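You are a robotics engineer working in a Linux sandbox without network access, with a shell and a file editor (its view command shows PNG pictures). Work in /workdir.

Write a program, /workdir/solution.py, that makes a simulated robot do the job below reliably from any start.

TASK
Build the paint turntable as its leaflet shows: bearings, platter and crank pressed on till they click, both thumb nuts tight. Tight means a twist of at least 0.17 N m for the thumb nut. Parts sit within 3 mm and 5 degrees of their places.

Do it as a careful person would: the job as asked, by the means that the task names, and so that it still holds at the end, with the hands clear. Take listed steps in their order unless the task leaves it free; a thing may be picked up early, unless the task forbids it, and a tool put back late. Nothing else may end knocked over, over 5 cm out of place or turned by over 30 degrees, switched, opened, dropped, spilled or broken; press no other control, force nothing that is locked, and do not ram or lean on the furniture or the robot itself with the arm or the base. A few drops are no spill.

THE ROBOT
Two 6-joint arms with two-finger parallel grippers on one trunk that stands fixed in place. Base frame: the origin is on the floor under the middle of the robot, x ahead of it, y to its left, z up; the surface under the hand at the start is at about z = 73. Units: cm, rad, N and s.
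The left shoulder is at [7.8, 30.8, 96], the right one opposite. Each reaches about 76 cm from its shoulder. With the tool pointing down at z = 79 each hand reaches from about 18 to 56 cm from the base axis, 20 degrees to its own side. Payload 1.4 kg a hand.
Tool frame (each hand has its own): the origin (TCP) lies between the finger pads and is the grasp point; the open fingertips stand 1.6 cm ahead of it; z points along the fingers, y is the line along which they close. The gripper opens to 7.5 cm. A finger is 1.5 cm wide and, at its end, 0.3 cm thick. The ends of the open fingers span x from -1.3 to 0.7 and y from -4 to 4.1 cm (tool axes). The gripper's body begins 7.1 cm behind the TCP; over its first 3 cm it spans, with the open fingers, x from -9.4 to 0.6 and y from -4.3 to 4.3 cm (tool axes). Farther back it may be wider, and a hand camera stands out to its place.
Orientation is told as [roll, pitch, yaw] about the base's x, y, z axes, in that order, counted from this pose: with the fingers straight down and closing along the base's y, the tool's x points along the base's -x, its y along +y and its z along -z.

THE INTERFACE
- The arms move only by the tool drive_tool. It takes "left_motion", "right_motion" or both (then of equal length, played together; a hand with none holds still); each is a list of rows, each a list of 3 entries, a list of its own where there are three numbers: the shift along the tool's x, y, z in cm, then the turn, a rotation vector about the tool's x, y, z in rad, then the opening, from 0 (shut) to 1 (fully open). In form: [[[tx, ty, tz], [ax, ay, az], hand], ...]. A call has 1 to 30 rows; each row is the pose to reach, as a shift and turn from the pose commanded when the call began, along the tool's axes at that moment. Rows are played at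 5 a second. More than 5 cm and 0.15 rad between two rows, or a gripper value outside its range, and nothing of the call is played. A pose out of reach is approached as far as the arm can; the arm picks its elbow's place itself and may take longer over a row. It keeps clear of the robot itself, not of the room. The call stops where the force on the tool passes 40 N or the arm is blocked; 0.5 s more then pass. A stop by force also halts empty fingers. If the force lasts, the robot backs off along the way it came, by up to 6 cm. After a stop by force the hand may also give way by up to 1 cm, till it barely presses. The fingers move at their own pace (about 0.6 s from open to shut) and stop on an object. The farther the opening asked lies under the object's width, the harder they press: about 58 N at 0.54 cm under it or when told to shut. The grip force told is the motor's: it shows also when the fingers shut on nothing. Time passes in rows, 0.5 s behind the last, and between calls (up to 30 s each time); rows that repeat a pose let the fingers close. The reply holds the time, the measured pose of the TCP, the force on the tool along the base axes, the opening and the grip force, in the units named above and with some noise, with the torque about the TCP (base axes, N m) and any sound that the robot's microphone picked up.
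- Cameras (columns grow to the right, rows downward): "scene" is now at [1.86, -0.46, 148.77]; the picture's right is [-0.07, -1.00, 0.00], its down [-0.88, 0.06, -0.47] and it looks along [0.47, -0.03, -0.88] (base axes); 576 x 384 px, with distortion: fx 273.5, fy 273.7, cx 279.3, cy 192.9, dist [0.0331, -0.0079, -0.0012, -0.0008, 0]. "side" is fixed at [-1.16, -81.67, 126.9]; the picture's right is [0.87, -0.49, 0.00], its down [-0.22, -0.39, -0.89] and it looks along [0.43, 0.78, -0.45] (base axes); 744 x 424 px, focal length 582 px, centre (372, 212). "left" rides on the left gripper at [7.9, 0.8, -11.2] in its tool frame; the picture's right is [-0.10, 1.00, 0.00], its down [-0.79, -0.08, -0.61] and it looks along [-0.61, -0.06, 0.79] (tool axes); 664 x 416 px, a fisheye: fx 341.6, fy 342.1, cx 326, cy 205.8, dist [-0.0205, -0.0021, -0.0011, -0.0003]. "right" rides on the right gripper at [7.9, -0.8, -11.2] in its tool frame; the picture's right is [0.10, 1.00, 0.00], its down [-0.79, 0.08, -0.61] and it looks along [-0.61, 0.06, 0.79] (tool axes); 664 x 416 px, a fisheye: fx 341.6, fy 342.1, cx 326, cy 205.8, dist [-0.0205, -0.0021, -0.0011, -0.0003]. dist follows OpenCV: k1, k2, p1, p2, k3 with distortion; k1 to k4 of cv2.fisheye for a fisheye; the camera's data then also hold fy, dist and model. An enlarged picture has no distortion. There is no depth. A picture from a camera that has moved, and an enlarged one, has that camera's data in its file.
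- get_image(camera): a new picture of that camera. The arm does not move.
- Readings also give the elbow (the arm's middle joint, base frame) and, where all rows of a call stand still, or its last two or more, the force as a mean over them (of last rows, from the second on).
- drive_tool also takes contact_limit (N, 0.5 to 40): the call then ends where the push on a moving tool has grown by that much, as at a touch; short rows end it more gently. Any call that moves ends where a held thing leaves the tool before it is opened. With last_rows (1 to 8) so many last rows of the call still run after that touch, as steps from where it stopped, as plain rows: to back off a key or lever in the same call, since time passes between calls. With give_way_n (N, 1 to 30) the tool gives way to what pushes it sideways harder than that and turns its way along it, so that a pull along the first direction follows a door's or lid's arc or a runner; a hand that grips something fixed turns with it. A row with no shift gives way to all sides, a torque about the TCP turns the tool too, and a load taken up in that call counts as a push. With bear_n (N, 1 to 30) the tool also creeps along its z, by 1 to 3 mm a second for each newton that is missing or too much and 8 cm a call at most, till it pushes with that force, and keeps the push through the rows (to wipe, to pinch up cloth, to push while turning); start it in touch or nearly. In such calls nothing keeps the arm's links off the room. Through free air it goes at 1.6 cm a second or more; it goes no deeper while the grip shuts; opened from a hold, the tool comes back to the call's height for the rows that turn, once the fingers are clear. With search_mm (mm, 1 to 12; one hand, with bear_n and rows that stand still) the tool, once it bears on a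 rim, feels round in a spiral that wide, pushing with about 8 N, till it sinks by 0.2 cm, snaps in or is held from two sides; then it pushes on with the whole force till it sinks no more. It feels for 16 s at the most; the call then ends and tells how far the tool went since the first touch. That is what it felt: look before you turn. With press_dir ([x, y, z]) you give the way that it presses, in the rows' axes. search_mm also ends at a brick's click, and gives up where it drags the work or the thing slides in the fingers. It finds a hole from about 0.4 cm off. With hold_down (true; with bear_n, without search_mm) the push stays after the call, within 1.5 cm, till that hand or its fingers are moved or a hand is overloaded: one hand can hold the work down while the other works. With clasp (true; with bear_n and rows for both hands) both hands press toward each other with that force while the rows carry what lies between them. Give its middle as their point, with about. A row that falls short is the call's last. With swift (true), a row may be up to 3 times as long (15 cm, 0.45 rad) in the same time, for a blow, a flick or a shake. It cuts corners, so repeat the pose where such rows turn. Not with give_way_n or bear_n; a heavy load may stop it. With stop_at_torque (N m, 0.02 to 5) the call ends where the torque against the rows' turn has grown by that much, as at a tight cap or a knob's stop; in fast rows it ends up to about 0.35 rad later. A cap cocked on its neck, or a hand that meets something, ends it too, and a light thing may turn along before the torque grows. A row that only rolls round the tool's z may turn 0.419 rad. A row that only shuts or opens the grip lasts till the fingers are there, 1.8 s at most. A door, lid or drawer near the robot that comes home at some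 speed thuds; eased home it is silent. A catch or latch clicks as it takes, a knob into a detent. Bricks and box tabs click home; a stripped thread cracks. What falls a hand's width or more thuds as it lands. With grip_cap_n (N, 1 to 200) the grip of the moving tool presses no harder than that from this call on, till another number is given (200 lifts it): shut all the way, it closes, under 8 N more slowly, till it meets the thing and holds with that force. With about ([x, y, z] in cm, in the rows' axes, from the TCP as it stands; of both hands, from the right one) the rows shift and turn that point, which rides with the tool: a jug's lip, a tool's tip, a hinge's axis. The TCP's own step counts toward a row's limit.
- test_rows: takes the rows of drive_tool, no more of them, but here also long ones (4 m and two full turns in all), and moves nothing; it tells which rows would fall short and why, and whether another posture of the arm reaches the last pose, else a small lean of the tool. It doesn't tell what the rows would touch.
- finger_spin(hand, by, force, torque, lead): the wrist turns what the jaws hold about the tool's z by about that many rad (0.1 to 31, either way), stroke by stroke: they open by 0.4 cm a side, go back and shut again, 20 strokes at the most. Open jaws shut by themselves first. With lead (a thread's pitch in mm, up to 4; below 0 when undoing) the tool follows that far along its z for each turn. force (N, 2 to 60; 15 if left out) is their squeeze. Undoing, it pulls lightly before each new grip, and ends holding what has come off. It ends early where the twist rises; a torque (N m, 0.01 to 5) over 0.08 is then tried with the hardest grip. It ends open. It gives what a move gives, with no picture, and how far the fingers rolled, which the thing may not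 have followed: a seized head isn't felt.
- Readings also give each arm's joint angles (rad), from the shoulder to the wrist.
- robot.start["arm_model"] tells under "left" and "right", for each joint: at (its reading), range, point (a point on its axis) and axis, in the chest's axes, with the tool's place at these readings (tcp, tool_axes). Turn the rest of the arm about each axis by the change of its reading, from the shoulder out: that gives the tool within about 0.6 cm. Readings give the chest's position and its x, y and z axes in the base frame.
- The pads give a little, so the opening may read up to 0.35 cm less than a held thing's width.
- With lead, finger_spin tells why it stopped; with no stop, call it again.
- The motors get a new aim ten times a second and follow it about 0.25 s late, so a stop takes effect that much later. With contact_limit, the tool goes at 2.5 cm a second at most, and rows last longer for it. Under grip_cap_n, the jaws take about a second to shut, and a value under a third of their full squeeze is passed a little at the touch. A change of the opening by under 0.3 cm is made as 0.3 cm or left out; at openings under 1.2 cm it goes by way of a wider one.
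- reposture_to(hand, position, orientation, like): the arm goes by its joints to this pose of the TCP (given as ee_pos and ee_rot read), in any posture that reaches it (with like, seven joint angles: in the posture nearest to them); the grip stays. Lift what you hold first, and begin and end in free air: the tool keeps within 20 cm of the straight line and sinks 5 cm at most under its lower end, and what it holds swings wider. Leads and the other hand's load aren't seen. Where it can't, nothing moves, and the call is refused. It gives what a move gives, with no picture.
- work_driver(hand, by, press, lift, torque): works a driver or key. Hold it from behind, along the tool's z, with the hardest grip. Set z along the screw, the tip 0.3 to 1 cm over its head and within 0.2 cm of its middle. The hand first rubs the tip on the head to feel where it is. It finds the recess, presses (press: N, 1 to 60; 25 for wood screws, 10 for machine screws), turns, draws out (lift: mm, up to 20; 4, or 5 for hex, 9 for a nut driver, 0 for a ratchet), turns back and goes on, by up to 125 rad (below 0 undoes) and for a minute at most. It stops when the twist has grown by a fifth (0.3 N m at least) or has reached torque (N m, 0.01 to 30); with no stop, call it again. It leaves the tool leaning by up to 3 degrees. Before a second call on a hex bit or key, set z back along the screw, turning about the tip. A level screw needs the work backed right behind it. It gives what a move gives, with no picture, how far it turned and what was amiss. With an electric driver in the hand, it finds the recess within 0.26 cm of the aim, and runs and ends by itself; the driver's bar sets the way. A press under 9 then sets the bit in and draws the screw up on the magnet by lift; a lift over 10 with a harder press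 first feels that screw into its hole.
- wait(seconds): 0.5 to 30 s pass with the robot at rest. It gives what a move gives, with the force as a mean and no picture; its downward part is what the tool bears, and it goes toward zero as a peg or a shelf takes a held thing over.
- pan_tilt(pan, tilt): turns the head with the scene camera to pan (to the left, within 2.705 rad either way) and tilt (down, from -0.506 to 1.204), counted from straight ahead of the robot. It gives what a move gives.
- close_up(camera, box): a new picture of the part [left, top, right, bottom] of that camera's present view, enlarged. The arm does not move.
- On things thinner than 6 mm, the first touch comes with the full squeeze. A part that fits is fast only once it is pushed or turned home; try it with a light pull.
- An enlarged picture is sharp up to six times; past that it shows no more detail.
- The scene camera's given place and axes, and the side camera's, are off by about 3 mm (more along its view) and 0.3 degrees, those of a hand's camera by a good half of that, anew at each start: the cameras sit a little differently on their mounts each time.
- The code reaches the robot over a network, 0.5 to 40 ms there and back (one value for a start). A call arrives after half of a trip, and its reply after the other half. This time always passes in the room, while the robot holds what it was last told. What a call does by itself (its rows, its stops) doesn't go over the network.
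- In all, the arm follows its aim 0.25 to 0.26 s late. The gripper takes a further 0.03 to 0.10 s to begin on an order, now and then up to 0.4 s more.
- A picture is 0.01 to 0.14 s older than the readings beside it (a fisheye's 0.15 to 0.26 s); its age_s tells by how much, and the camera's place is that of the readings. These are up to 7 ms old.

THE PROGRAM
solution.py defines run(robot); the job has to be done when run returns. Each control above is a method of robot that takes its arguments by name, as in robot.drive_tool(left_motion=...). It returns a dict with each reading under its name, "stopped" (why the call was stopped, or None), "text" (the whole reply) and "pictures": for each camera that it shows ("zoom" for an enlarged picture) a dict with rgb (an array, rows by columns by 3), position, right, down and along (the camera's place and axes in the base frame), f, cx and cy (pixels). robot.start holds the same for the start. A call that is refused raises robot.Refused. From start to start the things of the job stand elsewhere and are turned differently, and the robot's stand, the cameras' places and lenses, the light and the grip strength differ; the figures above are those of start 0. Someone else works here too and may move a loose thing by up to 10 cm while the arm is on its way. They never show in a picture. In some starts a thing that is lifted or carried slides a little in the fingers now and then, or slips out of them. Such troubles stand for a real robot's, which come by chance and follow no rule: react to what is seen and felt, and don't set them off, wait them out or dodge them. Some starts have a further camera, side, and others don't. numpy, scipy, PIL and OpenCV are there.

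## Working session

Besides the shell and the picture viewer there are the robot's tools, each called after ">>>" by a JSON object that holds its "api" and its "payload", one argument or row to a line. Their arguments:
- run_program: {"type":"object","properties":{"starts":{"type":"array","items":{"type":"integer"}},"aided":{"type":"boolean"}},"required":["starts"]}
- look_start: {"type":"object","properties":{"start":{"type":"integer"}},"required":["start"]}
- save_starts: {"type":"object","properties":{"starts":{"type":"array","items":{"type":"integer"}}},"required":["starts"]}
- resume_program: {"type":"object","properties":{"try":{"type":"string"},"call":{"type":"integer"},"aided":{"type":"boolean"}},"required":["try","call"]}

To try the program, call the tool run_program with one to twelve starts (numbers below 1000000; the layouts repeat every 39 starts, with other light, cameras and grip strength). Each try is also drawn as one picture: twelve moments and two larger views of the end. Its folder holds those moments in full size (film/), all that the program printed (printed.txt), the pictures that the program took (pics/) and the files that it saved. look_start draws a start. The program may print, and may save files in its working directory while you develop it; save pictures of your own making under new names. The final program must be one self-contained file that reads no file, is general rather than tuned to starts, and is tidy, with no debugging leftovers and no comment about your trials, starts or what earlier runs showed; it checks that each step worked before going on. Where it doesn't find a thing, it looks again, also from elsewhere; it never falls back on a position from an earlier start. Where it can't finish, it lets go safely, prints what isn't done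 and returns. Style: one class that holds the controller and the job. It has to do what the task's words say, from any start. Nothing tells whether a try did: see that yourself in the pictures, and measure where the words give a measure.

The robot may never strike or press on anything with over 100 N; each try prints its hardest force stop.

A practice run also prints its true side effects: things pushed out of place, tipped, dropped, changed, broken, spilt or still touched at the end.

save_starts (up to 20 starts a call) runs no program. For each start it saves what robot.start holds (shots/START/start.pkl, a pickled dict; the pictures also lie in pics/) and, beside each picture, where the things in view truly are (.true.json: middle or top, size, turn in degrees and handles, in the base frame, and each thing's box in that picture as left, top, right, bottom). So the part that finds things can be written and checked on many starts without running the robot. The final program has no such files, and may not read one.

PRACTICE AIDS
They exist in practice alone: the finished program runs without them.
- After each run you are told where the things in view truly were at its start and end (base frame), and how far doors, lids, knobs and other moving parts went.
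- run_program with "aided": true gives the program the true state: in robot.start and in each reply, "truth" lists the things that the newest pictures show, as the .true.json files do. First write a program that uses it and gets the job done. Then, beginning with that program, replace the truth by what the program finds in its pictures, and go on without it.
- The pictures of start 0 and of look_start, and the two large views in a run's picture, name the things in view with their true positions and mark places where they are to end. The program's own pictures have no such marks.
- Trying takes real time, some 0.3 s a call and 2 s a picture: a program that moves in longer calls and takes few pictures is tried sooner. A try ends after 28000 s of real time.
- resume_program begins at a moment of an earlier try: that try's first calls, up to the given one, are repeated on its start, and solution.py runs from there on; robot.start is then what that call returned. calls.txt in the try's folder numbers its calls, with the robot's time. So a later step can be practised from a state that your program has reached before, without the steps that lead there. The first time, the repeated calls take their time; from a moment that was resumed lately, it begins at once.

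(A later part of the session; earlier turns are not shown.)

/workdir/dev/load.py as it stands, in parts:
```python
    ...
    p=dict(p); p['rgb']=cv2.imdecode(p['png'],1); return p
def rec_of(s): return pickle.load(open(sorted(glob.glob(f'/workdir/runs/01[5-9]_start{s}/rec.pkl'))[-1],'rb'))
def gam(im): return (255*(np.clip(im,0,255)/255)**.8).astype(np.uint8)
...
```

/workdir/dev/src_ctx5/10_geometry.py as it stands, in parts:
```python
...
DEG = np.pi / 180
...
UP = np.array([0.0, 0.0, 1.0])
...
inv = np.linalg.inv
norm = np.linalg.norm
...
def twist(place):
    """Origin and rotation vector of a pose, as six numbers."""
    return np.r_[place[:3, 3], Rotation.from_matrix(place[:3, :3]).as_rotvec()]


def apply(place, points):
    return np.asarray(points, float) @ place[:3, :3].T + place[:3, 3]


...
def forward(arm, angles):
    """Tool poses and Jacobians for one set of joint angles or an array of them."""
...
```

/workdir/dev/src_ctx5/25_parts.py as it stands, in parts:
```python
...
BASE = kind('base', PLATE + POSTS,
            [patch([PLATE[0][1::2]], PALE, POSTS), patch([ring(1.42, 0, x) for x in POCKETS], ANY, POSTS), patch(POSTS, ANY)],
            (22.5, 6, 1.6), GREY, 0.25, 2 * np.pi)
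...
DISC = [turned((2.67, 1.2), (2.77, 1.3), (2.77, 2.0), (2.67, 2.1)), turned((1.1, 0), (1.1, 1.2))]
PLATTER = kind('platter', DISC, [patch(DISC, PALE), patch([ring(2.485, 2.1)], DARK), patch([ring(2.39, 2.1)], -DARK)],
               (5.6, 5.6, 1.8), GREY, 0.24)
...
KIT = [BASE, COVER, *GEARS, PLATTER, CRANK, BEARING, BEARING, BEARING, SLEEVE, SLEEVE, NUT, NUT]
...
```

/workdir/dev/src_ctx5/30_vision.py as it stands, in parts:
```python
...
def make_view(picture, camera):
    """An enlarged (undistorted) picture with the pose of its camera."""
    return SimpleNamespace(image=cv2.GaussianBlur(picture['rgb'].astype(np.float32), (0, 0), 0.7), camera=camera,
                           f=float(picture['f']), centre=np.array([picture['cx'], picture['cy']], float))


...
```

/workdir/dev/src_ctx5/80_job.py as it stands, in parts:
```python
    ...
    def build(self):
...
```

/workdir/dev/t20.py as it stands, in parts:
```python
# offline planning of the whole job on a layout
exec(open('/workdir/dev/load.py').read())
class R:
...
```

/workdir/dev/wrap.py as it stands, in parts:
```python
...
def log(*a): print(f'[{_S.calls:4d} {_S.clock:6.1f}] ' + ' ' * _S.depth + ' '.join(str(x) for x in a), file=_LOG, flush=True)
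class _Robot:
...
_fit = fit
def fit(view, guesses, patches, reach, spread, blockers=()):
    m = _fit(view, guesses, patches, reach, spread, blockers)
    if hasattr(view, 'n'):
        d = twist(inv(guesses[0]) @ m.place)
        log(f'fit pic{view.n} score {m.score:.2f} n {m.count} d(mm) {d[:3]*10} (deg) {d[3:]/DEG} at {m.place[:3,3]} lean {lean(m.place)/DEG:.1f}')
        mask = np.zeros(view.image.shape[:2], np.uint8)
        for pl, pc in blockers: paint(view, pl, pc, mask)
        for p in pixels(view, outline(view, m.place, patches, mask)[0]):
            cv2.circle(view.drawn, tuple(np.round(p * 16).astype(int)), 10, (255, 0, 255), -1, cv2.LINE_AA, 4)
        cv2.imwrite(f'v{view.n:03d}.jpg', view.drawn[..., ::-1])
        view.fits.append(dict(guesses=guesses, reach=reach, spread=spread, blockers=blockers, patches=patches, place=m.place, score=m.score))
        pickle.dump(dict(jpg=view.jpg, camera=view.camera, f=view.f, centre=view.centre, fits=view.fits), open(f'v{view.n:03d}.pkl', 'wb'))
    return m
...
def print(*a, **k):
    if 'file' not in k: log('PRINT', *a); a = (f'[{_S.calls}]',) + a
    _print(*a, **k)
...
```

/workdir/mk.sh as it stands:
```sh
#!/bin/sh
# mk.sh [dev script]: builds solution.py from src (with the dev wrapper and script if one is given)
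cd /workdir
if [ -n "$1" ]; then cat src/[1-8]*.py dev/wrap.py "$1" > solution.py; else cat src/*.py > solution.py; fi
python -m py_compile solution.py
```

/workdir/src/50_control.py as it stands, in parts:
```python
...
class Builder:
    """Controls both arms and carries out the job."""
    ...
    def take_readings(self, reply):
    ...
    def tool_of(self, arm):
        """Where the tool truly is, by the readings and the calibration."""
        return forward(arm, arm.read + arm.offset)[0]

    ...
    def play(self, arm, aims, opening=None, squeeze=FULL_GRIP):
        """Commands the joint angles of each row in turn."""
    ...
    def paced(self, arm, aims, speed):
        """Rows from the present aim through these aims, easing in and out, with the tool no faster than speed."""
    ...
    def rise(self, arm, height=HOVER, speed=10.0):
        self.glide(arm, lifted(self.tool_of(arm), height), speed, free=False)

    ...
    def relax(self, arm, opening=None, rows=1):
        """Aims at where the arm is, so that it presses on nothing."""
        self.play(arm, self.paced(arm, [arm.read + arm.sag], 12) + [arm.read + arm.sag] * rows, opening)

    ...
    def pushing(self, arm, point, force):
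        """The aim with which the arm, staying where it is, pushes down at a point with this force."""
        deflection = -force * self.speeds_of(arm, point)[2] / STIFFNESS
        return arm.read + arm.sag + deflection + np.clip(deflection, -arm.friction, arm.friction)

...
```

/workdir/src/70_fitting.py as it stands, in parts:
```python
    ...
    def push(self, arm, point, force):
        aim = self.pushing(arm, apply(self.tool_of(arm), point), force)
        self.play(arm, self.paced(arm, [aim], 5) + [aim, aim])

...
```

View /workdir/pics/m.png

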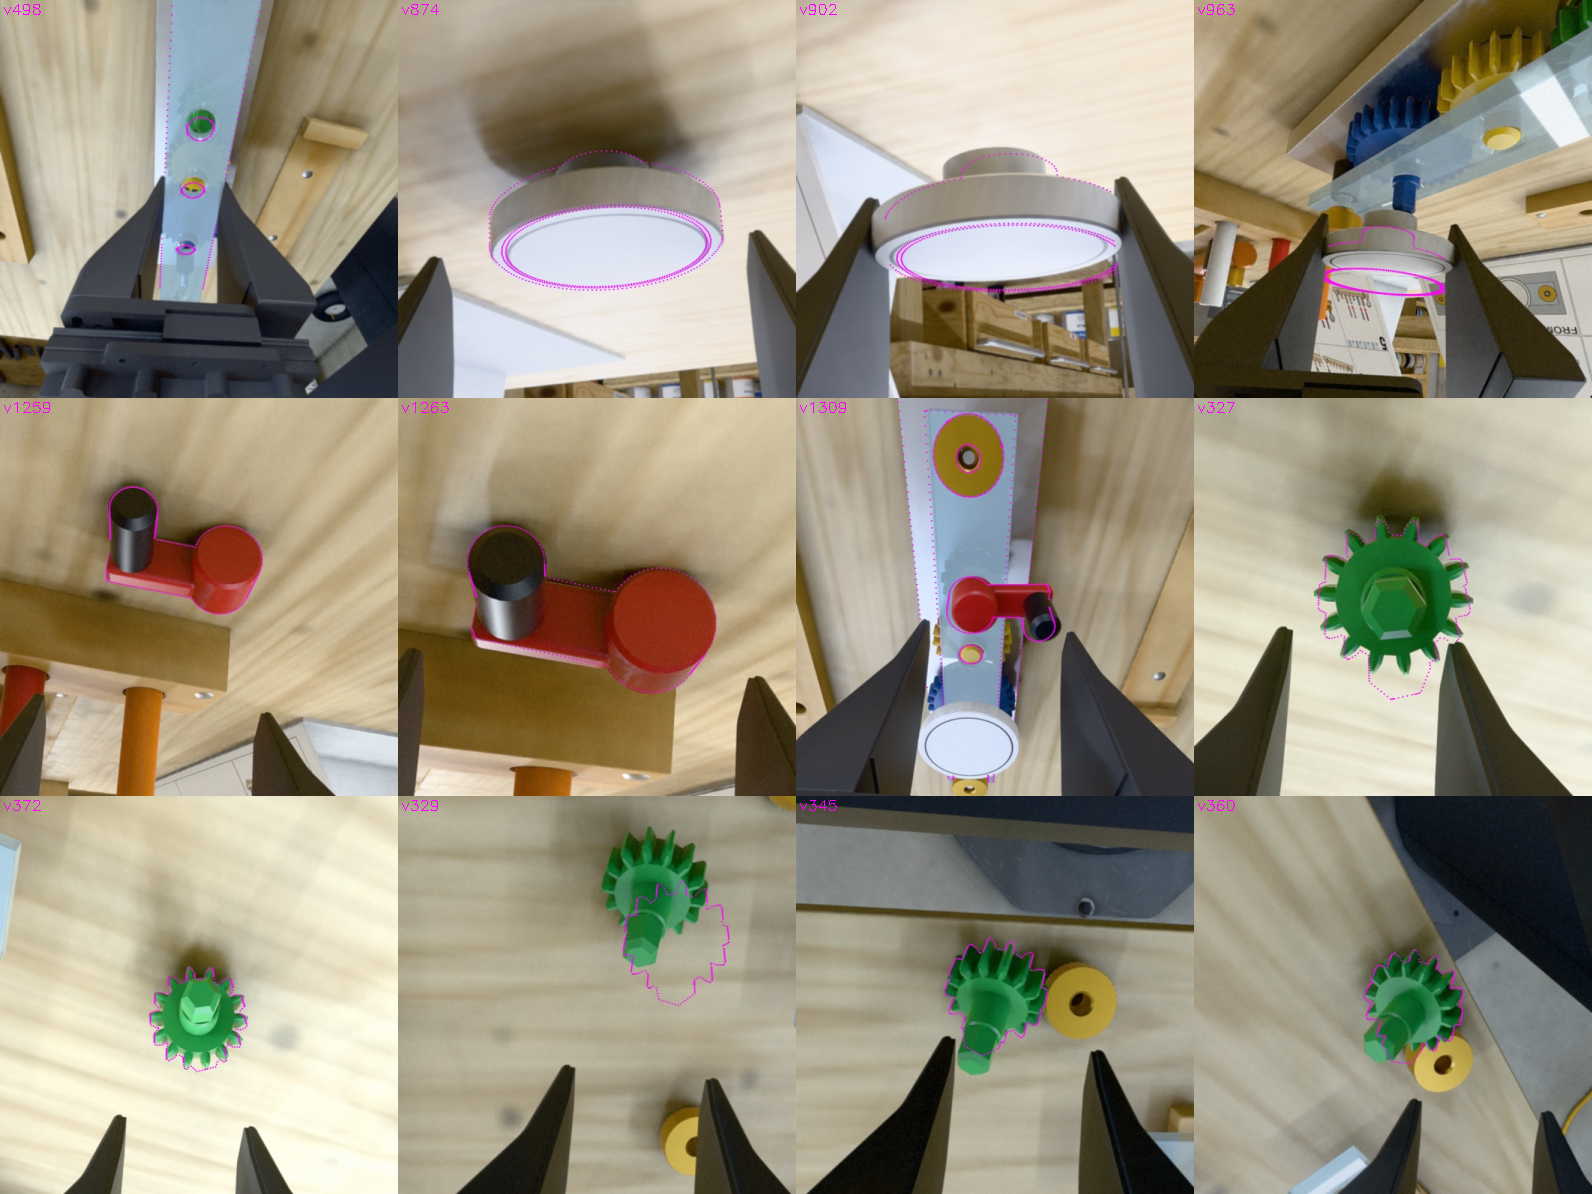

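```bash
cd /workdir && f(){ grep "twist_on\|inspect(.*nut\|Setback" runs/036_start$1/log.txt | awk -v a=$2 -v b=$3 '{n=substr($0,2,4)+0; if(n>=a&&n<=b) print}' | sed 's/twist_on(.*) ->/tw/; s/inspect(.*) seat/seat/; s/  */ /g' | cut -c1-110; }; echo start5; f 5 625 735; echo start0;  f 0 690 731; echo start2; f 2 660 697
```

```text
start5
[ 626 884.2] inspect(right, thumb nut) seat 2.78 base [ 46.64 -19.85 74.74] 102.3 w 3.84
[ 628 889.0] tw 0.07 w 2.26 F [-6.1, -0.8, 11.5] tip [-0.08 -0.06 0.18]
[ 629 890.8] tw 0.08 w 2.26 F [-4.8, -1.0, 12.9] tip [-0.03 -0.15 0.18]
[ 630 892.5] tw 0.04 w 2.26 F [-8.3, -1.1, 11.6] tip [-0.01 -0.2 0.19]
[ 631 894.3] tw 0.12 w 2.26 F [7.0, -0.8, 10.4] tip [ 0.04 -0.32 0.27]
[ 632 896.0] tw 0.33 w 2.26 F [6.6, -1.2, 11.2] tip [-0.01 -0.37 0.22]
[ 633 897.8] tw 0.42 w 2.27 F [5.8, -0.4, 9.5] tip [-0.07 -0.44 0.04]
[ 634 899.3] tw 0.19 w 2.27 F [6.2, -0.3, 9.5] tip [-0.15 -0.39 -0.14]
[ 639 908.7] inspect(right, thumb nut) seat 2.75 base [ 46.67 -19.82 74.73] 102.3 w 3.86
[ 641 913.4] tw 0.33 w 2.26 F [-6.3, -0.6, 11.8] tip [0.12 0.02 0.21]
[ 642 915.2] tw 0.40 w 2.26 F [-5.7, 0.5, 10.8] tip [0.37 0.04 0.03]
[ 643 916.9] tw -0.06 w 2.21 F [-4.8, 0.0, 11.5] tip [ 0.88 -0.05 0.03]
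[ 644 918.1] !! firm_stroke Setback the right arm stopped: stopped in row 2 (right hand): the held thing left 
[ 644 918.1] PRINT Setback: the right arm stopped: stopped in row 2 (right hand): the held thing left the tool
[ 659 940.9] inspect(right, thumb nut) seat 2.74 base [ 46.42 -20. 74.55] 100.5 w 3.82
[ 661 948.3] !! screw_down Setback the right arm stopped: stopped in row 14 (right hand): the held thing left 
[ 661 948.3] PRINT Setback: the right arm stopped: stopped in row 14 (right hand): the held thing left the too
[ 676 970.8] inspect(right, thumb nut) seat 2.78 base [ 46.11 -20.04 74.53] 99.0 w 3.81
[ 678 979.5] tw 0.16 w 2.35 F [7.5, -0.8, -0.3] tip [-0.15 -0.29 0.21]
[ 681 986.1] inspect(right, thumb nut) seat 2.75 base [ 46.07 -20.02 74.72] 99.1 w 3.86
[ 683 993.9] !! screw_down Setback the right arm stopped: stopped in row 20 (right hand): the held thing left 
[ 683 993.9] PRINT Setback: the right arm stopped: stopped in row 20 (right hand): the held thing left the too
[ 699 1017.0] inspect(right, thumb nut) seat 2.76 base [ 46.02 -19.98 74.58] 98.6 w 3.81
[ 701 1025.6] tw 0.13 w 2.34 F [6.8, 0.9, 0.0] tip [-0.28 -0.04 0.21]
[ 705 1033.2] inspect(right, thumb nut) seat 2.76 base [ 46. -19.99 74.75] 98.5 w 3.84
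[ 707 1041.5] tw 0.12 w 2.35 F [7.6, 0.7, -0.5] tip [-0.26 0.01 0.18]
[ 711 1049.2] inspect(right, thumb nut) seat 2.77 base [ 46. -20. 74.71] 98.3 w 3.84
[ 713 1053.9] tw 0.11 w 2.27 F [-6.9, -0.8, 10.2] tip [-0.15 -0.1 -0.19]
[ 714 1055.6] tw 0.11 w 2.26 F [-7.2, -0.7, 10.8] tip [-0.14 -0.13 -0.2 ]
[ 715 1057.4] tw 0.16 w 2.26 F [-7.4, -0.4, 11.2] tip [-0.11 -0.2 -0.22]
[ 716 1059.2] tw 0.21 w 2.26 F [6.5, -0.3, 9.0] tip [-0.08 -0.29 -0.12]
[ 717 1060.9] tw 0.23 w 2.26 F [6.1, -0.9, 8.3] tip [-0.12 -0.35 -0.17]
[ 718 1062.8] tw 0.34 w 2.26 F [4.9, -1.4, 9.2] tip [-0.16 -0.36 -0.19]
[ 719 1064.3] tw 0.34 w 2.27 F [5.1, -1.2, 8.0] tip [-0.18 -0.39 -0.2 ]
[ 724 1073.7] inspect(right, thumb nut) seat 2.73 base [ 45.97 -19.99 74.76] 98.3 w 3.74
[ 726 1078.3] tw 0.36 w 2.27 F [-7.2, -0.9, 11.2] tip [-0.07 -0.09 0.15]
[ 727 1080.2] tw 0.34 w 2.26 F [-7.1, 0.2, 10.7] tip [ 0.01 -0.14 -0.08]
[ 728 1081.9] tw 0.26 w 2.27 F [-4.9, 0.3, 11.1] tip [ 0.04 -0.21 -0.24]
[ 729 1083.7] tw 0.34 w 2.27 F [7.8, 0.3, 8.8] tip [ 0.08 -0.33 -0.18]
[ 730 1085.5] tw 0.39 w 2.27 F [4.0, -0.7, 8.8] tip [ 0.02 -0.42 -0.23]
[ 731 1087.2] tw 0.44 w 2.26 F [5.1, -0.7, 9.0] tip [-0.27 -0.16 -0.22]
start0
[ 690 939.5] tw 0.05 w 2.25 F [-4.8, -3.7, 13.1] tip [ 0.01 -0.15 0.45]
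[ 691 941.4] tw 0.08 w 2.25 F [3.4, 1.9, 8.4] tip [ 0.07 -0.21 0.48]
[ 692 943.1] tw 0.07 w 2.25 F [3.8, 2.6, 9.8] tip [ 0.09 -0.29 0.47]
[ 693 944.9] tw 0.09 w 2.25 F [2.4, 3.0, 9.0] tip [ 0.05 -0.36 0.44]
[ 694 946.4] tw 0.09 w 2.25 F [4.0, 1.9, 10.1] tip [ 0.01 -0.37 0.41]
[ 699 955.2] inspect(right, thumb nut) seat 2.80 base [ 35.91 -17.38 74.76] -83.9 w 3.84
[ 701 959.9] tw 0.10 w 2.3 F [-4.0, -3.8, 12.1] tip [-0.09 -0.07 0.41]
[ 702 961.6] tw 0.07 w 2.3 F [-3.7, -2.9, 11.9] tip [-0.01 -0.09 0.37]
[ 703 963.3] tw 0.06 w 2.3 F [-4.2, -3.5, 12.9] tip [ 0.02 -0.17 0.38]
[ 704 965.1] tw 0.27 w 2.3 F [2.2, 0.9, 8.8] tip [ 0.09 -0.23 0.42]
[ 705 966.8] tw 0.41 w 2.25 F [3.4, 2.6, 9.2] tip [ 0.1 -0.27 0.3 ]
[ 706 968.5] tw 0.46 w 2.25 F [4.0, 2.9, 7.4] tip [ 0.09 -0.38 0.12]
[ 707 970.1] tw 0.29 w 2.3 F [4.5, 2.9, 6.8] tip [ 0.02 -0.35 0.02]
[ 711 977.9] inspect(right, thumb nut) seat 2.77 base [ 35.9 -17.39 74.76] -83.9 w 3.77
[ 713 982.5] tw 0.25 w 2.27 F [-3.5, -3.9, 12.6] tip [-0.07 -0.01 0.29]
[ 714 984.2] tw 0.31 w 2.25 F [-3.4, -2.6, 10.8] tip [-0.02 -0.04 0.13]
[ 715 985.9] tw 0.28 w 2.27 F [-4.9, -3.4, 10.4] tip [ 0.05 -0.13 0. ]
[ 716 987.7] tw 0.18 w 2.25 F [3.1, 2.6, 6.4] tip [ 0.11 -0.22 -0.01]
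[ 717 989.4] tw 0.20 w 2.25 F [4.5, 3.3, 7.0] tip [ 0.14 -0.28 -0.02]
[ 718 991.2] tw 0.16 w 2.25 F [3.5, 3.7, 6.7] tip [ 0.11 -0.38 -0.05]
[ 719 992.7] tw 0.19 w 2.25 F [3.2, 1.9, 6.1] tip [ 0.07 -0.4 -0.07]
[ 723 1000.4] inspect(right, thumb nut) seat 2.76 base [ 35.88 -17.4 74.78] -83.9 w 3.85
[ 725 1005.1] tw 0.41 w 2.25 F [-4.0, -2.8, 11.7] tip [-0.06 -0.03 0.29]
[ 726 1007.0] tw 0.44 w 2.28 F [-4.6, -2.7, 12.3] tip [-0.01 -0.06 0.15]
[ 727 1008.7] tw 0.44 w 2.25 F [-2.6, -2.4, 10.0] tip [ 0.06 -0.13 0. ]
start2
[ 660 932.6] tw 0.36 w 2.26 F [-3.8, 1.0, 12.8] tip [-0.14 0.2 0.35]
[ 661 934.3] tw 0.31 w 2.26 F [-7.3, 2.5, 11.2] tip [-0.09 0.06 0.22]
[ 662 936.1] tw 0.16 w 2.26 F [-7.3, 0.8, 10.6] tip [-0.17 -0.08 0.07]
[ 667 944.6] inspect(left, thumb nut) seat 2.82 base [49.95 -0.59 74.64] -114.7 w 3.83
[ 669 949.5] tw 0.35 w 2.26 F [5.3, -3.4, 10.1] tip [0.12 0.29 0.38]
[ 670 951.2] tw 0.20 w 2.29 F [5.3, -3.8, 9.8] tip [0.19 0.16 0.2 ]
[ 671 953.0] tw 0.15 w 2.26 F [-5.7, 1.0, 11.1] tip [0.09 0.06 0.07]
[ 672 954.8] tw 0.21 w 2.26 F [-6.9, 1.9, 11.5] tip [-0.03 -0.03 0.06]
[ 673 956.5] tw 0.19 w 2.26 F [-7.5, 1.7, 10.7] tip [-0.14 -0.12 0.07]
[ 678 965.0] inspect(left, thumb nut) seat 2.83 base [49.92 -0.57 74.63] -114.7 w 3.77
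[ 680 969.8] tw 0.24 w 2.29 F [6.4, -4.0, 10.6] tip [0.26 0.3 0.52]
[ 681 971.5] tw 0.28 w 2.26 F [5.7, -3.0, 9.7] tip [0.25 0.16 0.25]
[ 682 973.2] tw 0.23 w 2.26 F [-4.1, 0.7, 11.1] tip [0.12 0.04 0.04]
[ 683 974.9] tw 0.23 w 2.26 F [-6.1, 1.1, 11.9] tip [ 0.02 -0.08 0.03]
[ 684 976.8] tw 0.29 w 2.26 F [-6.0, 0.9, 10.5] tip [-0.1 -0.13 0.05]
[ 689 985.7] inspect(left, thumb nut) seat 2.84 base [49.95 -0.58 74.61] -114.6 w 3.77
[ 691 990.1] tw 0.56 w 2.26 F [5.7, -4.1, 10.9] tip [0.3 0.3 0.84]
[ 692 991.9] tw 0.46 w 2.26 F [4.7, -3.7, 11.2] tip [0.3 0.17 0.6 ]
[ 693 993.6] tw 0.55 w 2.26 F [-6.9, 1.5, 12.8] tip [0.12 0.06 0.35]
```

```bash
cd /workdir && cat > dev/x7.py <<'E'
class Done(Exception): pass
def _ph(self, arm, point, most):
    def state(tag, aim):
        a, t = forward(arm, aim)[0], forward(arm, arm.read)[0]; d = twist(inv(t) @ a)
        log('EXP', tag, 'dev %.1f cm %.2f rad' % (norm(d[:3]), norm(d[3:])), 'dq', (aim - arm.read) / DEG, 'F', self.reply[arm.name + '_wrist_force'], 'tip', apply(self.tool_of(arm), point))
    for force in (9, 12, 15, 18, 21):
        aim = self.pushing(arm, apply(self.tool_of(arm), point), force)
        try: self.play(arm, self.paced(arm, [aim], 5) + [aim, aim]); state(force, aim)
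        except Setback: state(f'STOP {force}', aim); break
    self.relax(arm); self.relax(arm)
    for first, more in ((12, 22), (12, 30)):
        self.push(arm, point, first); state(first, arm.aim)
        cmd = forward(arm, arm.aim)[0]; deeper = forward(arm, self.pushing(arm, apply(self.tool_of(arm), point), first + 8))[0]
        way = (inv(cmd) @ deeper)[:3, 3]; way /= norm(way)
        if more == 30: way = cmd[:3, :3].T @ -UP
        self.take_readings(self.robot.drive_tool(**{arm.name + '_motion': [[[0, 0, 0], [0, 0, 0], arm.opening / 7.5]] * 15}, bear_n=more, press_dir=way.tolist()))
        log('TEXT', self.reply['text'][:900].replace('\n', ' / ')); state(f'bear {more}', arm.aim)
        self.take_readings(self.robot.reposture_to(hand=arm.name, position=self.reply[arm.name + '_ee_pos'], orientation=self.reply[arm.name + '_ee_rot'], like=self.reply[arm.name + '_joint angles'])); arm.aim = arm.read.copy(); state('anchored', arm.aim)
    aim = self.pushing(arm, apply(self.tool_of(arm), point), 27)
    try: self.play(arm, self.paced(arm, [aim], 15)); state('quick 27', aim)
    except Setback: state('STOP quick 27', aim)
    self.relax(arm); self.rise(arm, 3)
    raise Done
Builder.push_home = _ph
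def run(robot):
    try: Builder(_Robot(robot)).build()
    except Done: pass
    except Exception: log(traceback.format_exc())
E
./mk.sh dev/x7.py
```

```text
(no output)
```

>>> {"api": "run_program", "payload": {
  "starts": [1]
}}

```text
start 1: the program ran to its end; ended at 453 s after 260 calls; force stops 0; side effects: none; picture: runs/037_start1/film.png
truly, at the start (base frame, cm): turntable base middle [57.8, -7.4, 75.8], turned -98.0 degrees; blue gear middle [67.0, -9.0, 76.0], turned -90.0 degrees; yellow gear middle [63.1, 11.8, 74.7], turned 141.0 degrees; green gear middle [48.1, -23.2, 75.3], turned 145.0 degrees; spacer sleeve middle [70.4, 10.1, 74.0], turned -75.0 degrees; spacer sleeve middle [40.0, 5.0, 74.0], turned -110.0 degrees; clear cover middle [42.0, -9.3, 74.6], turned -90.0 degrees; ball bearing middle [39.2, 14.1, 73.4], turned 11.0 degrees; ball bearing middle [35.9, -7.6, 73.4], turned -3.0 degrees; ball bearing middle [48.2, 0.1, 73.4], turned 171.0 degrees; thumb nut middle [39.4, -32.7, 73.7], turned -126.0 degrees; thumb nut middle [45.1, -29.0, 73.7], turned 30.0 degrees; white platter middle [47.9, 10.9, 74.0], turned 174.0 degrees; red crank middle [48.1, -12.1, 73.9], turned 65.0 degrees; blue pipe middle [46.5, -38.5, 78.1], turned 90.0 degrees; white pipe middle [51.5, -38.5, 78.1], turned 90.0 degrees
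truly, at the end (base frame, cm): turntable base middle [57.8, -7.4, 75.8], turned -98.0 degrees; blue gear middle [67.0, -9.0, 76.0], turned -90.0 degrees; yellow gear middle [63.1, 11.8, 74.7], turned 141.0 degrees; green gear middle [48.1, -23.2, 75.3], turned 145.0 degrees; spacer sleeve middle [70.4, 10.1, 74.0], turned -75.0 degrees; spacer sleeve middle [40.0, 5.0, 74.0], turned -110.0 degrees; clear cover middle [42.0, -9.3, 74.6], turned -90.0 degrees; ball bearing middle [39.2, 14.1, 73.4], turned 11.0 degrees; ball bearing middle [35.9, -7.6, 73.4], turned -3.0 degrees; ball bearing middle [58.3, -3.2, 74.5], turned 95.0 degrees; thumb nut middle [39.4, -32.7, 73.7], turned -126.0 degrees; thumb nut middle [45.1, -29.0, 73.7], turned 30.0 degrees; white platter middle [47.9, 10.9, 74.0], turned 174.0 degrees; red crank middle [48.1, -12.1, 73.9], turned 65.0 degrees; blue valve middle [43.2, -55.6, 76.2], turned -145.0 degrees; orange valve middle [43.0, -62.8, 76.2], turned -110.0 degrees
[89] Setback: the right arm stopped: stopped in row 16 (right hand): the arm was blocked (hand on something outside); the commanded pose is now the measured one.
[117] Setback: the right arm stopped: stopped in row 17 (right hand): the arm was blocked (hand on something outside); the commanded pose is now the measured one.
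[145] Setback: the right arm stopped: stopped in row 17 (right hand): the arm was blocked (hand on something outside); the commanded pose is now the measured one.
[175] Setback: the right arm stopped: stopped in row 16 (right hand): the arm was blocked (hand on something outside); the commanded pose is now the measured one.
[202] Setback: the right arm stopped: stopped in row 16 (right hand): the arm was blocked (hand on something outside); the commanded pose is now the measured one.
[229] Setback: the right arm stopped: stopped in row 16 (right hand): the arm was blocked (hand on something outside); the commanded pose is now the measured one.
[255] Setback: the right arm stopped: stopped in row 16 (right hand): the arm was blocked (hand on something outside); the commanded pose is now the measured one.
[260] Not done: bearing, bearing, bearing, blue gear, yellow gear, green gear, sleeve, sleeve, cover, thumb nut, thumb nut, platter, crank.
```

```bash
cd /workdir && grep "EXP\|TEXT\| > drive\|Trace\|Error\|Refus" runs/037_start1/log.txt | sed 's/  */ /g' | cut -c1-420 | tail -30
```

```text
[ 226 382.8] EXP 12 dev 10.5 cm 0.28 rad dq [-0.24 5.91 3.2 6.89 0.4 -0.05] F [1.6, 1.2, 16.4] tip [58.2 -3.07 74.56]
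[ 227 386.9] > drive_tool stopped in row 15 (right hand): the arm was blocked (hand on something outside); the commanded pose is now the measured one stops so far: 17 / stopped in row 15 (right hand): the arm was blocked (hand on something outside); the commanded pose is now the measured one
[ 227 386.9] TEXT clock: 386.9 / left_ee_pos: [12.03, 56.51, 97.09] / left_ee_rot: [0.0, -0.139, 1.351] / left_wrist_force: [-0.2, -0.4, 0.5] / left_mean force: [0.13, -0.05, 0.05] / left_wrist_torque: [-0.02, 0.0, -0.01] / left_grip_width: 7.5 / left_grip_force: 0.1 / left_joint angles: [-1.347, 0.037, 0.0, 1.81, 1.155, 1.571, 0.003] / left_elbow: [6.69, 32.88, 122.4] / right_ee_pos: [57.74, -3.21, 76.58] / right_ee
[ 227 386.9] EXP bear 22 dev 10.7 cm 0.49 rad dq [ -0.34 14.4 -19.04 32.74 0.42 -0.24] F [-2.1, -2.3, 4.2] tip [58.43 -2.81 74.93]
[ 228 387.7] EXP anchored dev 0.0 cm 0.00 rad dq [0. 0. 0. 0. 0. 0.] F [1.0, -0.2, 2.0] tip [58.51 -2.72 75.1 ]
[ 229 391.9] > drive_tool stopped in row 16 (right hand): the arm was blocked (hand on something outside); the commanded pose is now the measured one stops so far: 18 / stopped in row 16 (right hand): the arm was blocked (hand on something outside); the commanded pose is now the measured one
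[ 230 393.3] > drive_tool None stops so far: 18
[ 231 395.8] > drive_tool None stops so far: 18
[ 234 403.2] > drive_tool None stops so far: 18
[ 242 416.1] > drive_tool None stops so far: 18
[ 245 418.8] > drive_tool None stops so far: 18
[ 246 420.6] > drive_tool None stops so far: 18
[ 247 423.1] > drive_tool None stops so far: 18
[ 247 423.1] EXP 9 dev 8.6 cm 0.22 rad dq [-0.18 4.88 2.57 5.33 0.24 -0.19] F [-3.4, -1.4, 12.4] tip [58.39 -2.97 74.7 ]
[ 248 424.9] > drive_tool None stops so far: 18
[ 248 424.9] EXP 12 dev 10.9 cm 0.28 rad dq [-0.16 6.21 3.42 6.52 0.33 -0.12] F [-1.5, -1.1, 14.1] tip [58.24 -3. 74.59]
[ 249 427.1] > drive_tool stopped in row 6 (right hand): the arm was blocked (hand on something outside); the commanded pose is now the measured one stops so far: 19 / stopped in row 6 (right hand): the arm was blocked (hand on something outside); the commanded pose is now the measured one
[ 249 427.1] EXP STOP 15 dev 13.6 cm 0.36 rad dq [-0.16 8.02 3.68 8.96 0.34 -0.3 ] F [-1.6, -1.5, 3.7] tip [58.46 -2.82 75. ]
[ 250 428.1] > drive_tool None stops so far: 19
[ 251 429.1] > drive_tool None stops so far: 19
[ 252 432.6] > drive_tool None stops so far: 19
[ 252 432.6] EXP 12 dev 10.5 cm 0.28 rad dq [-0.19 6.01 3.03 6.83 0.39 -0.11] F [0.2, 1.9, 14.9] tip [58.22 -3.02 74.56]
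[ 253 436.7] > drive_tool stopped in row 15 (right hand): the arm was blocked (hand on something outside); the commanded pose is now the measured one stops so far: 20 / stopped in row 15 (right hand): the arm was blocked (hand on something outside); the commanded pose is now the measured one
[ 253 436.7] TEXT clock: 436.7 / left_ee_pos: [12.03, 56.51, 97.09] / left_ee_rot: [0.0, -0.139, 1.351] / left_wrist_force: [-0.3, 0.1, 0.3] / left_mean force: [-0.04, 0.18, 0.14] / left_wrist_torque: [-0.01, 0.0, 0.0] / left_grip_width: 7.5 / left_grip_force: 0.1 / left_joint angles: [-1.347, 0.037, 0.0, 1.81, 1.155, 1.571, 0.003] / left_elbow: [6.69, 32.88, 122.4] / right_ee_pos: [57.75, -3.24, 76.57] / right_ee_ro
[ 253 436.7] EXP bear 22 dev 10.7 cm 0.48 rad dq [ -0.23 14.44 -18.95 32.19 0.37 -0.32] F [-2.6, -0.6, 4.6] tip [58.44 -2.85 74.92]
[ 254 437.4] EXP anchored dev 0.0 cm 0.00 rad dq [0. 0. 0. 0. 0. 0.] F [0.9, 0.9, 2.0] tip [58.55 -2.76 75.1 ]
[ 255 441.7] > drive_tool stopped in row 16 (right hand): the arm was blocked (hand on something outside); the commanded pose is now the measured one stops so far: 21 / stopped in row 16 (right hand): the arm was blocked (hand on something outside); the commanded pose is now the measured one
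[ 256 443.0] > drive_tool None stops so far: 21
[ 257 445.6] > drive_tool None stops so far: 21
[ 260 453.0] > drive_tool None stops so far: 21
```

```bash
cd /workdir && grep "EXP [0-9S]" runs/037_start1/log.txt | sed 's/  */ /g; s/.*EXP//' | cut -c1-110 | sort -t'v' -k2 | head -40; sed -n '226,230p' runs/037_start1/calls.txt
```

```text
 12 dev 10.5 cm 0.28 rad dq [-0.19 6.01 3.03 6.83 0.39 -0.11] F [0.2, 1.9, 14.9] tip [58.22 -3.02 74.56]
 12 dev 10.5 cm 0.28 rad dq [-0.24 5.91 3.2 6.89 0.4 -0.05] F [1.6, 1.2, 16.4] tip [58.2 -3.07 74.56]
 12 dev 10.6 cm 0.28 rad dq [-0.08 5.84 3.4 6.78 0.08 0.01] F [-1.9, -1.3, 14.9] tip [58.17 -2.96 74.56]
 12 dev 10.6 cm 0.28 rad dq [-0.09 5.72 3.67 6.74 -0.05 0.07] F [-3.6, -1.4, 15.4] tip [58.15 -2.96 74.55]
 12 dev 10.6 cm 0.28 rad dq [-0.09 5.91 3.45 6.51 -1.39 0.35] F [2.6, 1.7, 16.4] tip [58.22 -2.92 74.59]
 12 dev 10.6 cm 0.28 rad dq [-0.23 5.95 3.3 6.8 0.31 -0.08] F [3.2, 1.8, 14.9] tip [58.2 -2.93 74.59]
 12 dev 10.7 cm 0.28 rad dq [-0.02 6.11 3.19 6.8 0.29 0.31] F [2.8, 1.3, 16.2] tip [58.15 -2.99 74.56]
 12 dev 10.8 cm 0.28 rad dq [-0.23 6.11 3.35 6.73 0.39 -0.13] F [-2.8, -1.0, 15.1] tip [58.2 -3.02 74.57]
 12 dev 10.9 cm 0.28 rad dq [ 0. 6.18 3.63 6.27 -1.69 0.15] F [-5.8, -2.1, 14.9] tip [58.2 -2.88 74.67]
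 12 dev 10.9 cm 0.28 rad dq [-0.16 6.21 3.42 6.52 0.33 -0.12] F [-1.5, -1.1, 14.1] tip [58.24 -3. 74.59]
 12 dev 10.9 cm 0.29 rad dq [-0.16 6.24 3.24 6.98 0.04 -0.06] F [-1.6, -0.2, 14.2] tip [58.19 -2.93 74.6 ]
 12 dev 10.9 cm 0.29 rad dq [-0.23 6.26 3.35 6.75 0.24 -0.11] F [2.5, 1.1, 15.4] tip [58.18 -2.87 74.6 ]
 12 dev 11.0 cm 0.29 rad dq [-0.06 6.33 3.42 6.68 0.22 0.18] F [1.1, 0.0, 15.3] tip [58.2 -2.93 74.59]
 12 dev 11.0 cm 0.29 rad dq [-0.09 6.18 3.47 6.96 -0.13 0.02] F [3.7, 1.4, 16.6] tip [58.21 -2.9 74.6 ]
 15 dev 12.8 cm 0.34 rad dq [-0.24 7.46 3.63 8.61 0.4 -0.04] F [2.2, 2.3, 19.1] tip [58.06 -3.07 74.4 ]
 15 dev 13.0 cm 0.34 rad dq [-0.07 7.55 3.96 8.04 -1.92 0.29] F [-5.4, -3.1, 17.8] tip [58.08 -2.89 74.55]
 15 dev 13.1 cm 0.34 rad dq [0.09 7.53 4.08 8.13 0.46 0.32] F [-4.7, -1.8, 18.6] tip [58.1 -3.03 74.44]
 STOP 15 dev 13.6 cm 0.36 rad dq [-0.16 8.02 3.68 8.96 0.34 -0.3 ] F [-1.6, -1.5, 3.7] tip [58.46 -2.82 75. ]
 STOP 15 dev 13.6 cm 0.36 rad dq [-0.17 7.79 4.14 8.74 0.36 -0.16] F [-0.5, -1.3, 3.5] tip [58.41 -2.74 74.96]
 STOP 15 dev 13.6 cm 0.36 rad dq [-0.17 7.82 4.07 8.97 0.03 -0.17] F [-1.5, -1.0, 3.2] tip [58.44 -2.75 75.01]
 STOP 15 dev 13.7 cm 0.37 rad dq [-0.02 8.06 3.66 9.37 -0.18 -0.14] F [0.0, 0.0, 4.3] tip [58.45 -2.81 75.01]
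 STOP 18 dev 15.7 cm 0.42 rad dq [ 0.08 9.11 4.8 9.98 -2.21 0.25] F [-1.0, -1.4, 4.4] tip [58.43 -2.83 74.96]
 STOP 18 dev 15.8 cm 0.42 rad dq [-0.05 9.29 4.66 10.26 0.26 0.1 ] F [1.7, 0.2, 4.3] tip [58.38 -2.85 74.91]
 STOP 18 dev 15.8 cm 0.42 rad dq [-0.21 8.98 4.98 10.28 0.46 -0.2 ] F [-0.2, -0.2, 3.5] tip [58.44 -2.84 74.96
 9 dev 8.6 cm 0.22 rad dq [-0.18 4.88 2.57 5.33 0.24 -0.19] F [-3.4, -1.4, 12.4] tip [58.39 -2.97 74.7 ]
 9 dev 8.6 cm 0.22 rad dq [-0.24 4.69 2.96 5.16 0.41 -0.03] F [3.5, 2.5, 12.1] tip [58.37 -2.97 74.73]
 9 dev 8.7 cm 0.22 rad dq [-0.04 4.93 2.77 5.13 -1.1 0.38] F [0.6, 1.6, 11.7] tip [58.34 -2.79 74.82]
 9 dev 8.7 cm 0.23 rad dq [-0.13 4.78 2.85 5.39 -0.04 -0.12] F [1.6, 0.9, 11.0] tip [58.36 -2.91 74.73]
 9 dev 8.7 cm 0.23 rad dq [-0.24 5. 2.41 5.57 0.14 -0.07] F [0.0, 0.9, 12.7] tip [58.33 -2.85 74.71]
 9 dev 8.8 cm 0.23 rad dq [-0.04 4.95 2.89 5.13 0.41 0.3 ] F [2.3, 1.6, 12.1] tip [58.32 -2.89 74.73]
 9 dev 8.8 cm 0.23 rad dq [-0.13 4.81 2.82 5.53 -0.03 -0.02] F [3.4, 1.6, 12.1] tip [58.34 -2.88 74.72]
226 382.8 s drive_tool
227 386.9 s drive_tool
228 387.7 s reposture_to
229 391.9 s drive_tool
230 393.3 s drive_tool
```

```bash
cd /workdir && cat > dev/bench.py <<'E'
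exec(open('/workdir/dev/load.py').read())
KINDS={k.name:k for k in KIT}
def kind_of(f):
    p=f['patches'][0].pieces[0]
    for k in KIT:
        q=k.patches[0].pieces
        if k is not BASE and len(q)==len(f['patches'][0].pieces) and q[0].shape==p.shape and np.allclose(q[0],p,atol=.03): return k
    n=sum(len(x.pieces) for x in f['patches'])
    if p.shape==DISC[0].shape and abs(p[:,2].max()-2.1)<.01: return PLATTER
    return None
def load(path):
    d=pickle.load(open(path,'rb'))
    v=make_view(dict(rgb=cv2.imdecode(d['jpg'],1),f=d['f'],cx=d['centre'][0],cy=d['centre'][1]),d['camera'])
    return v,d['fits']
def cases(pattern,kinds=None,every=1):
    n=0
    for path in sorted(glob.glob('/workdir/runs/'+pattern+'/v*.pkl')):
        d=pickle.load(open(path,'rb'))
        for i,f in enumerate(d['fits']):
            k=kind_of(f); name=k.name if k else 'base' if len(f['patches'])>1 else 'fingers'
            if kinds and name not in kinds: continue
            n+=1
            if n%every: continue
            yield path[14:-4].replace('_start','.').replace('/v',':'),load(path)[0],f,k,name
def refit(v,f,k): return fit(v,f['guesses'],k.patches if k else f['patches'],f['reach'],f['spread'],f['blockers'])
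E
cat > dev/t21.py <<'E'
exec(open('/workdir/dev/bench.py').read())
import collections
S=collections.defaultdict(list)
for path in sorted(glob.glob('/workdir/runs/03[56]*/v*.pkl')):
    for f in pickle.load(open(path,'rb'))['fits']:
        k=kind_of(f); name=k.name if k else 'base' if len(f['patches'])>1 else 'fingers'
        if name=='base' and any(p.pieces[0].shape==(8,3) and np.ptp(p.pieces[0][:,0])>21 and np.ptp(p.pieces[0][:,2])>.5 for p in f['patches']): name='base+cover'
        S[name,f['reach']].append(f['score'])
for k in sorted(S): print(k,len(S[k]),np.percentile(S[k],[0,2,10,50,90]))
E
python dev/t21.py
```

```text
('base', 0.4) 185 [0.4  0.42 0.47 0.57 0.64]
('base', 0.5) 234 [0.32 0.5  0.53 0.63 0.68]
('base', 0.8) 96 [0.45 0.46 0.52 0.63 0.71]
('base', 1.5) 66 [0.46 0.48 0.54 0.62 0.69]
('base', 4) 72 [0.42 0.45 0.49 0.55 0.59]
('base+cover', 0.5) 172 [0.27 0.35 0.38 0.46 0.52]
('base+cover', 0.8) 254 [0.1  0.3  0.34 0.39 0.47]
('base+cover', 1.5) 47 [0.06 0.34 0.39 0.47 0.51]
('bearing', 0.5) 56 [0.43 0.43 0.43 0.6  0.67]
('bearing', 0.52) 59 [0.37 0.38 0.53 0.66 0.71]
('bearing', 0.6) 26 [0.02 0.2  0.44 0.56 0.59]
('bearing', 0.76) 25 [0.44 0.46 0.51 0.69 0.75]
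('bearing', 1.0) 25 [0.38 0.4  0.45 0.52 0.59]
('bearing', 1.2) 24 [0.05 0.05 0.08 0.15 0.21]
('bearing', 2.5) 26 [0.49 0.54 0.6  0.63 0.67]
('blue gear', 0.4) 175 [0.   0.   0.   0.57 0.67]
('blue gear', 0.5) 8 [0.56 0.57 0.57 0.58 0.65]
('blue gear', 0.52) 23 [0.53 0.53 0.55 0.68 0.72]
('blue gear', 0.6) 8 [0.61 0.61 0.63 0.64 0.65]
('blue gear', 0.76) 8 [0.66 0.67 0.71 0.73 0.75]
('blue gear', 1.0) 8 [0.64 0.64 0.64 0.67 0.71]
('blue gear', 2.5) 8 [0.65 0.65 0.65 0.68 0.7 ]
('cover', 0.5) 6 [0.26 0.26 0.27 0.29 0.31]
('cover', 0.52) 22 [0.2  0.23 0.29 0.34 0.38]
('cover', 0.6) 7 [0.53 0.53 0.54 0.62 0.64]
('cover', 0.76) 7 [0.27 0.28 0.28 0.35 0.41]
('cover', 1.0) 7 [0.43 0.44 0.46 0.51 0.54]
('cover', 2.5) 7 [0.49 0.5  0.54 0.6  0.61]
('crank', 0.5) 5 [0.22 0.25 0.39 0.74 0.74]
('crank', 0.52) 54 [0.61 0.64 0.66 0.74 0.8 ]
('crank', 0.6) 20 [0.25 0.26 0.27 0.43 0.5 ]
('crank', 0.76) 13 [0.67 0.67 0.68 0.76 0.8 ]
('crank', 1.0) 13 [0.43 0.45 0.49 0.54 0.67]
('crank', 1.2) 25 [0.24 0.24 0.25 0.54 0.67]
('crank', 2.5) 21 [0.1  0.24 0.47 0.53 0.6 ]
('fingers', 0.6) 18 [0.53 0.54 0.54 0.6  0.62]
('green gear', 0.4) 64 [0.   0.   0.   0.38 0.51]
('green gear', 0.5) 6 [0.38 0.38 0.39 0.45 0.5 ]
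('green gear', 0.52) 38 [0.39 0.4  0.44 0.56 0.63]
('green gear', 0.6) 10 [0.15 0.2  0.39 0.45 0.52]
('green gear', 0.76) 6 [0.54 0.54 0.56 0.62 0.66]
('green gear', 1.0) 9 [0.37 0.39 0.46 0.55 0.6 ]
('green gear', 2.5) 23 [0.   0.04 0.2  0.28 0.55]
('platter', 0.5) 6 [0.5  0.5  0.51 0.57 0.61]
('platter', 0.52) 84 [0.21 0.23 0.41 0.59 0.63]
('platter', 0.6) 10 [0.15 0.19 0.35 0.58 0.61]
('platter', 0.76) 23 [0.09 0.16 0.32 0.58 0.63]
('platter', 1.0) 9 [0.13 0.15 0.2  0.6  0.64]
('platter', 2.5) 10 [0.4  0.41 0.42 0.58 0.63]
('sleeve', 0.5) 12 [0.55 0.56 0.61 0.72 0.77]
('sleeve', 0.52) 42 [0.7  0.71 0.75 0.83 0.87]
('sleeve', 0.6) 12 [0.42 0.43 0.45 0.51 0.58]
('sleeve', 0.76) 12 [0.59 0.62 0.73 0.81 0.87]
('sleeve', 1.0) 12 [0.4  0.42 0.5  0.78 0.83]
('sleeve', 2.5) 13 [0.2  0.27 0.49 0.58 0.66]
('thumb nut', 0.5) 242 [0.37 0.56 0.59 0.66 0.71]
('thumb nut', 0.52) 34 [0.48 0.5  0.53 0.61 0.68]
('thumb nut', 0.6) 12 [0.32 0.32 0.33 0.36 0.43]
('thumb nut', 0.76) 12 [0.54 0.56 0.61 0.65 0.68]
('thumb nut', 1.0) 12 [0.27 0.28 0.31 0.41 0.56]
('thumb nut', 2.5) 12 [0.39 0.39 0.4  0.45 0.54]
('yellow gear', 0.4) 91 [0.   0.   0.   0.46 0.74]
('yellow gear', 0.5) 8 [0.47 0.47 0.48 0.52 0.56]
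('yellow gear', 0.52) 51 [0.43 0.44 0.47 0.65 0.7 ]
('yellow gear', 0.6) 9 [0.41 0.42 0.43 0.54 0.6 ]
('yellow gear', 0.76) 8 [0.5  0.51 0.56 0.69 0.73]
('yellow gear', 1.0) 9 [0.43 0.44 0.5  0.64 0.68]
('yellow gear', 2.5) 10 [0.   0.08 0.41 0.59 0.63]
```

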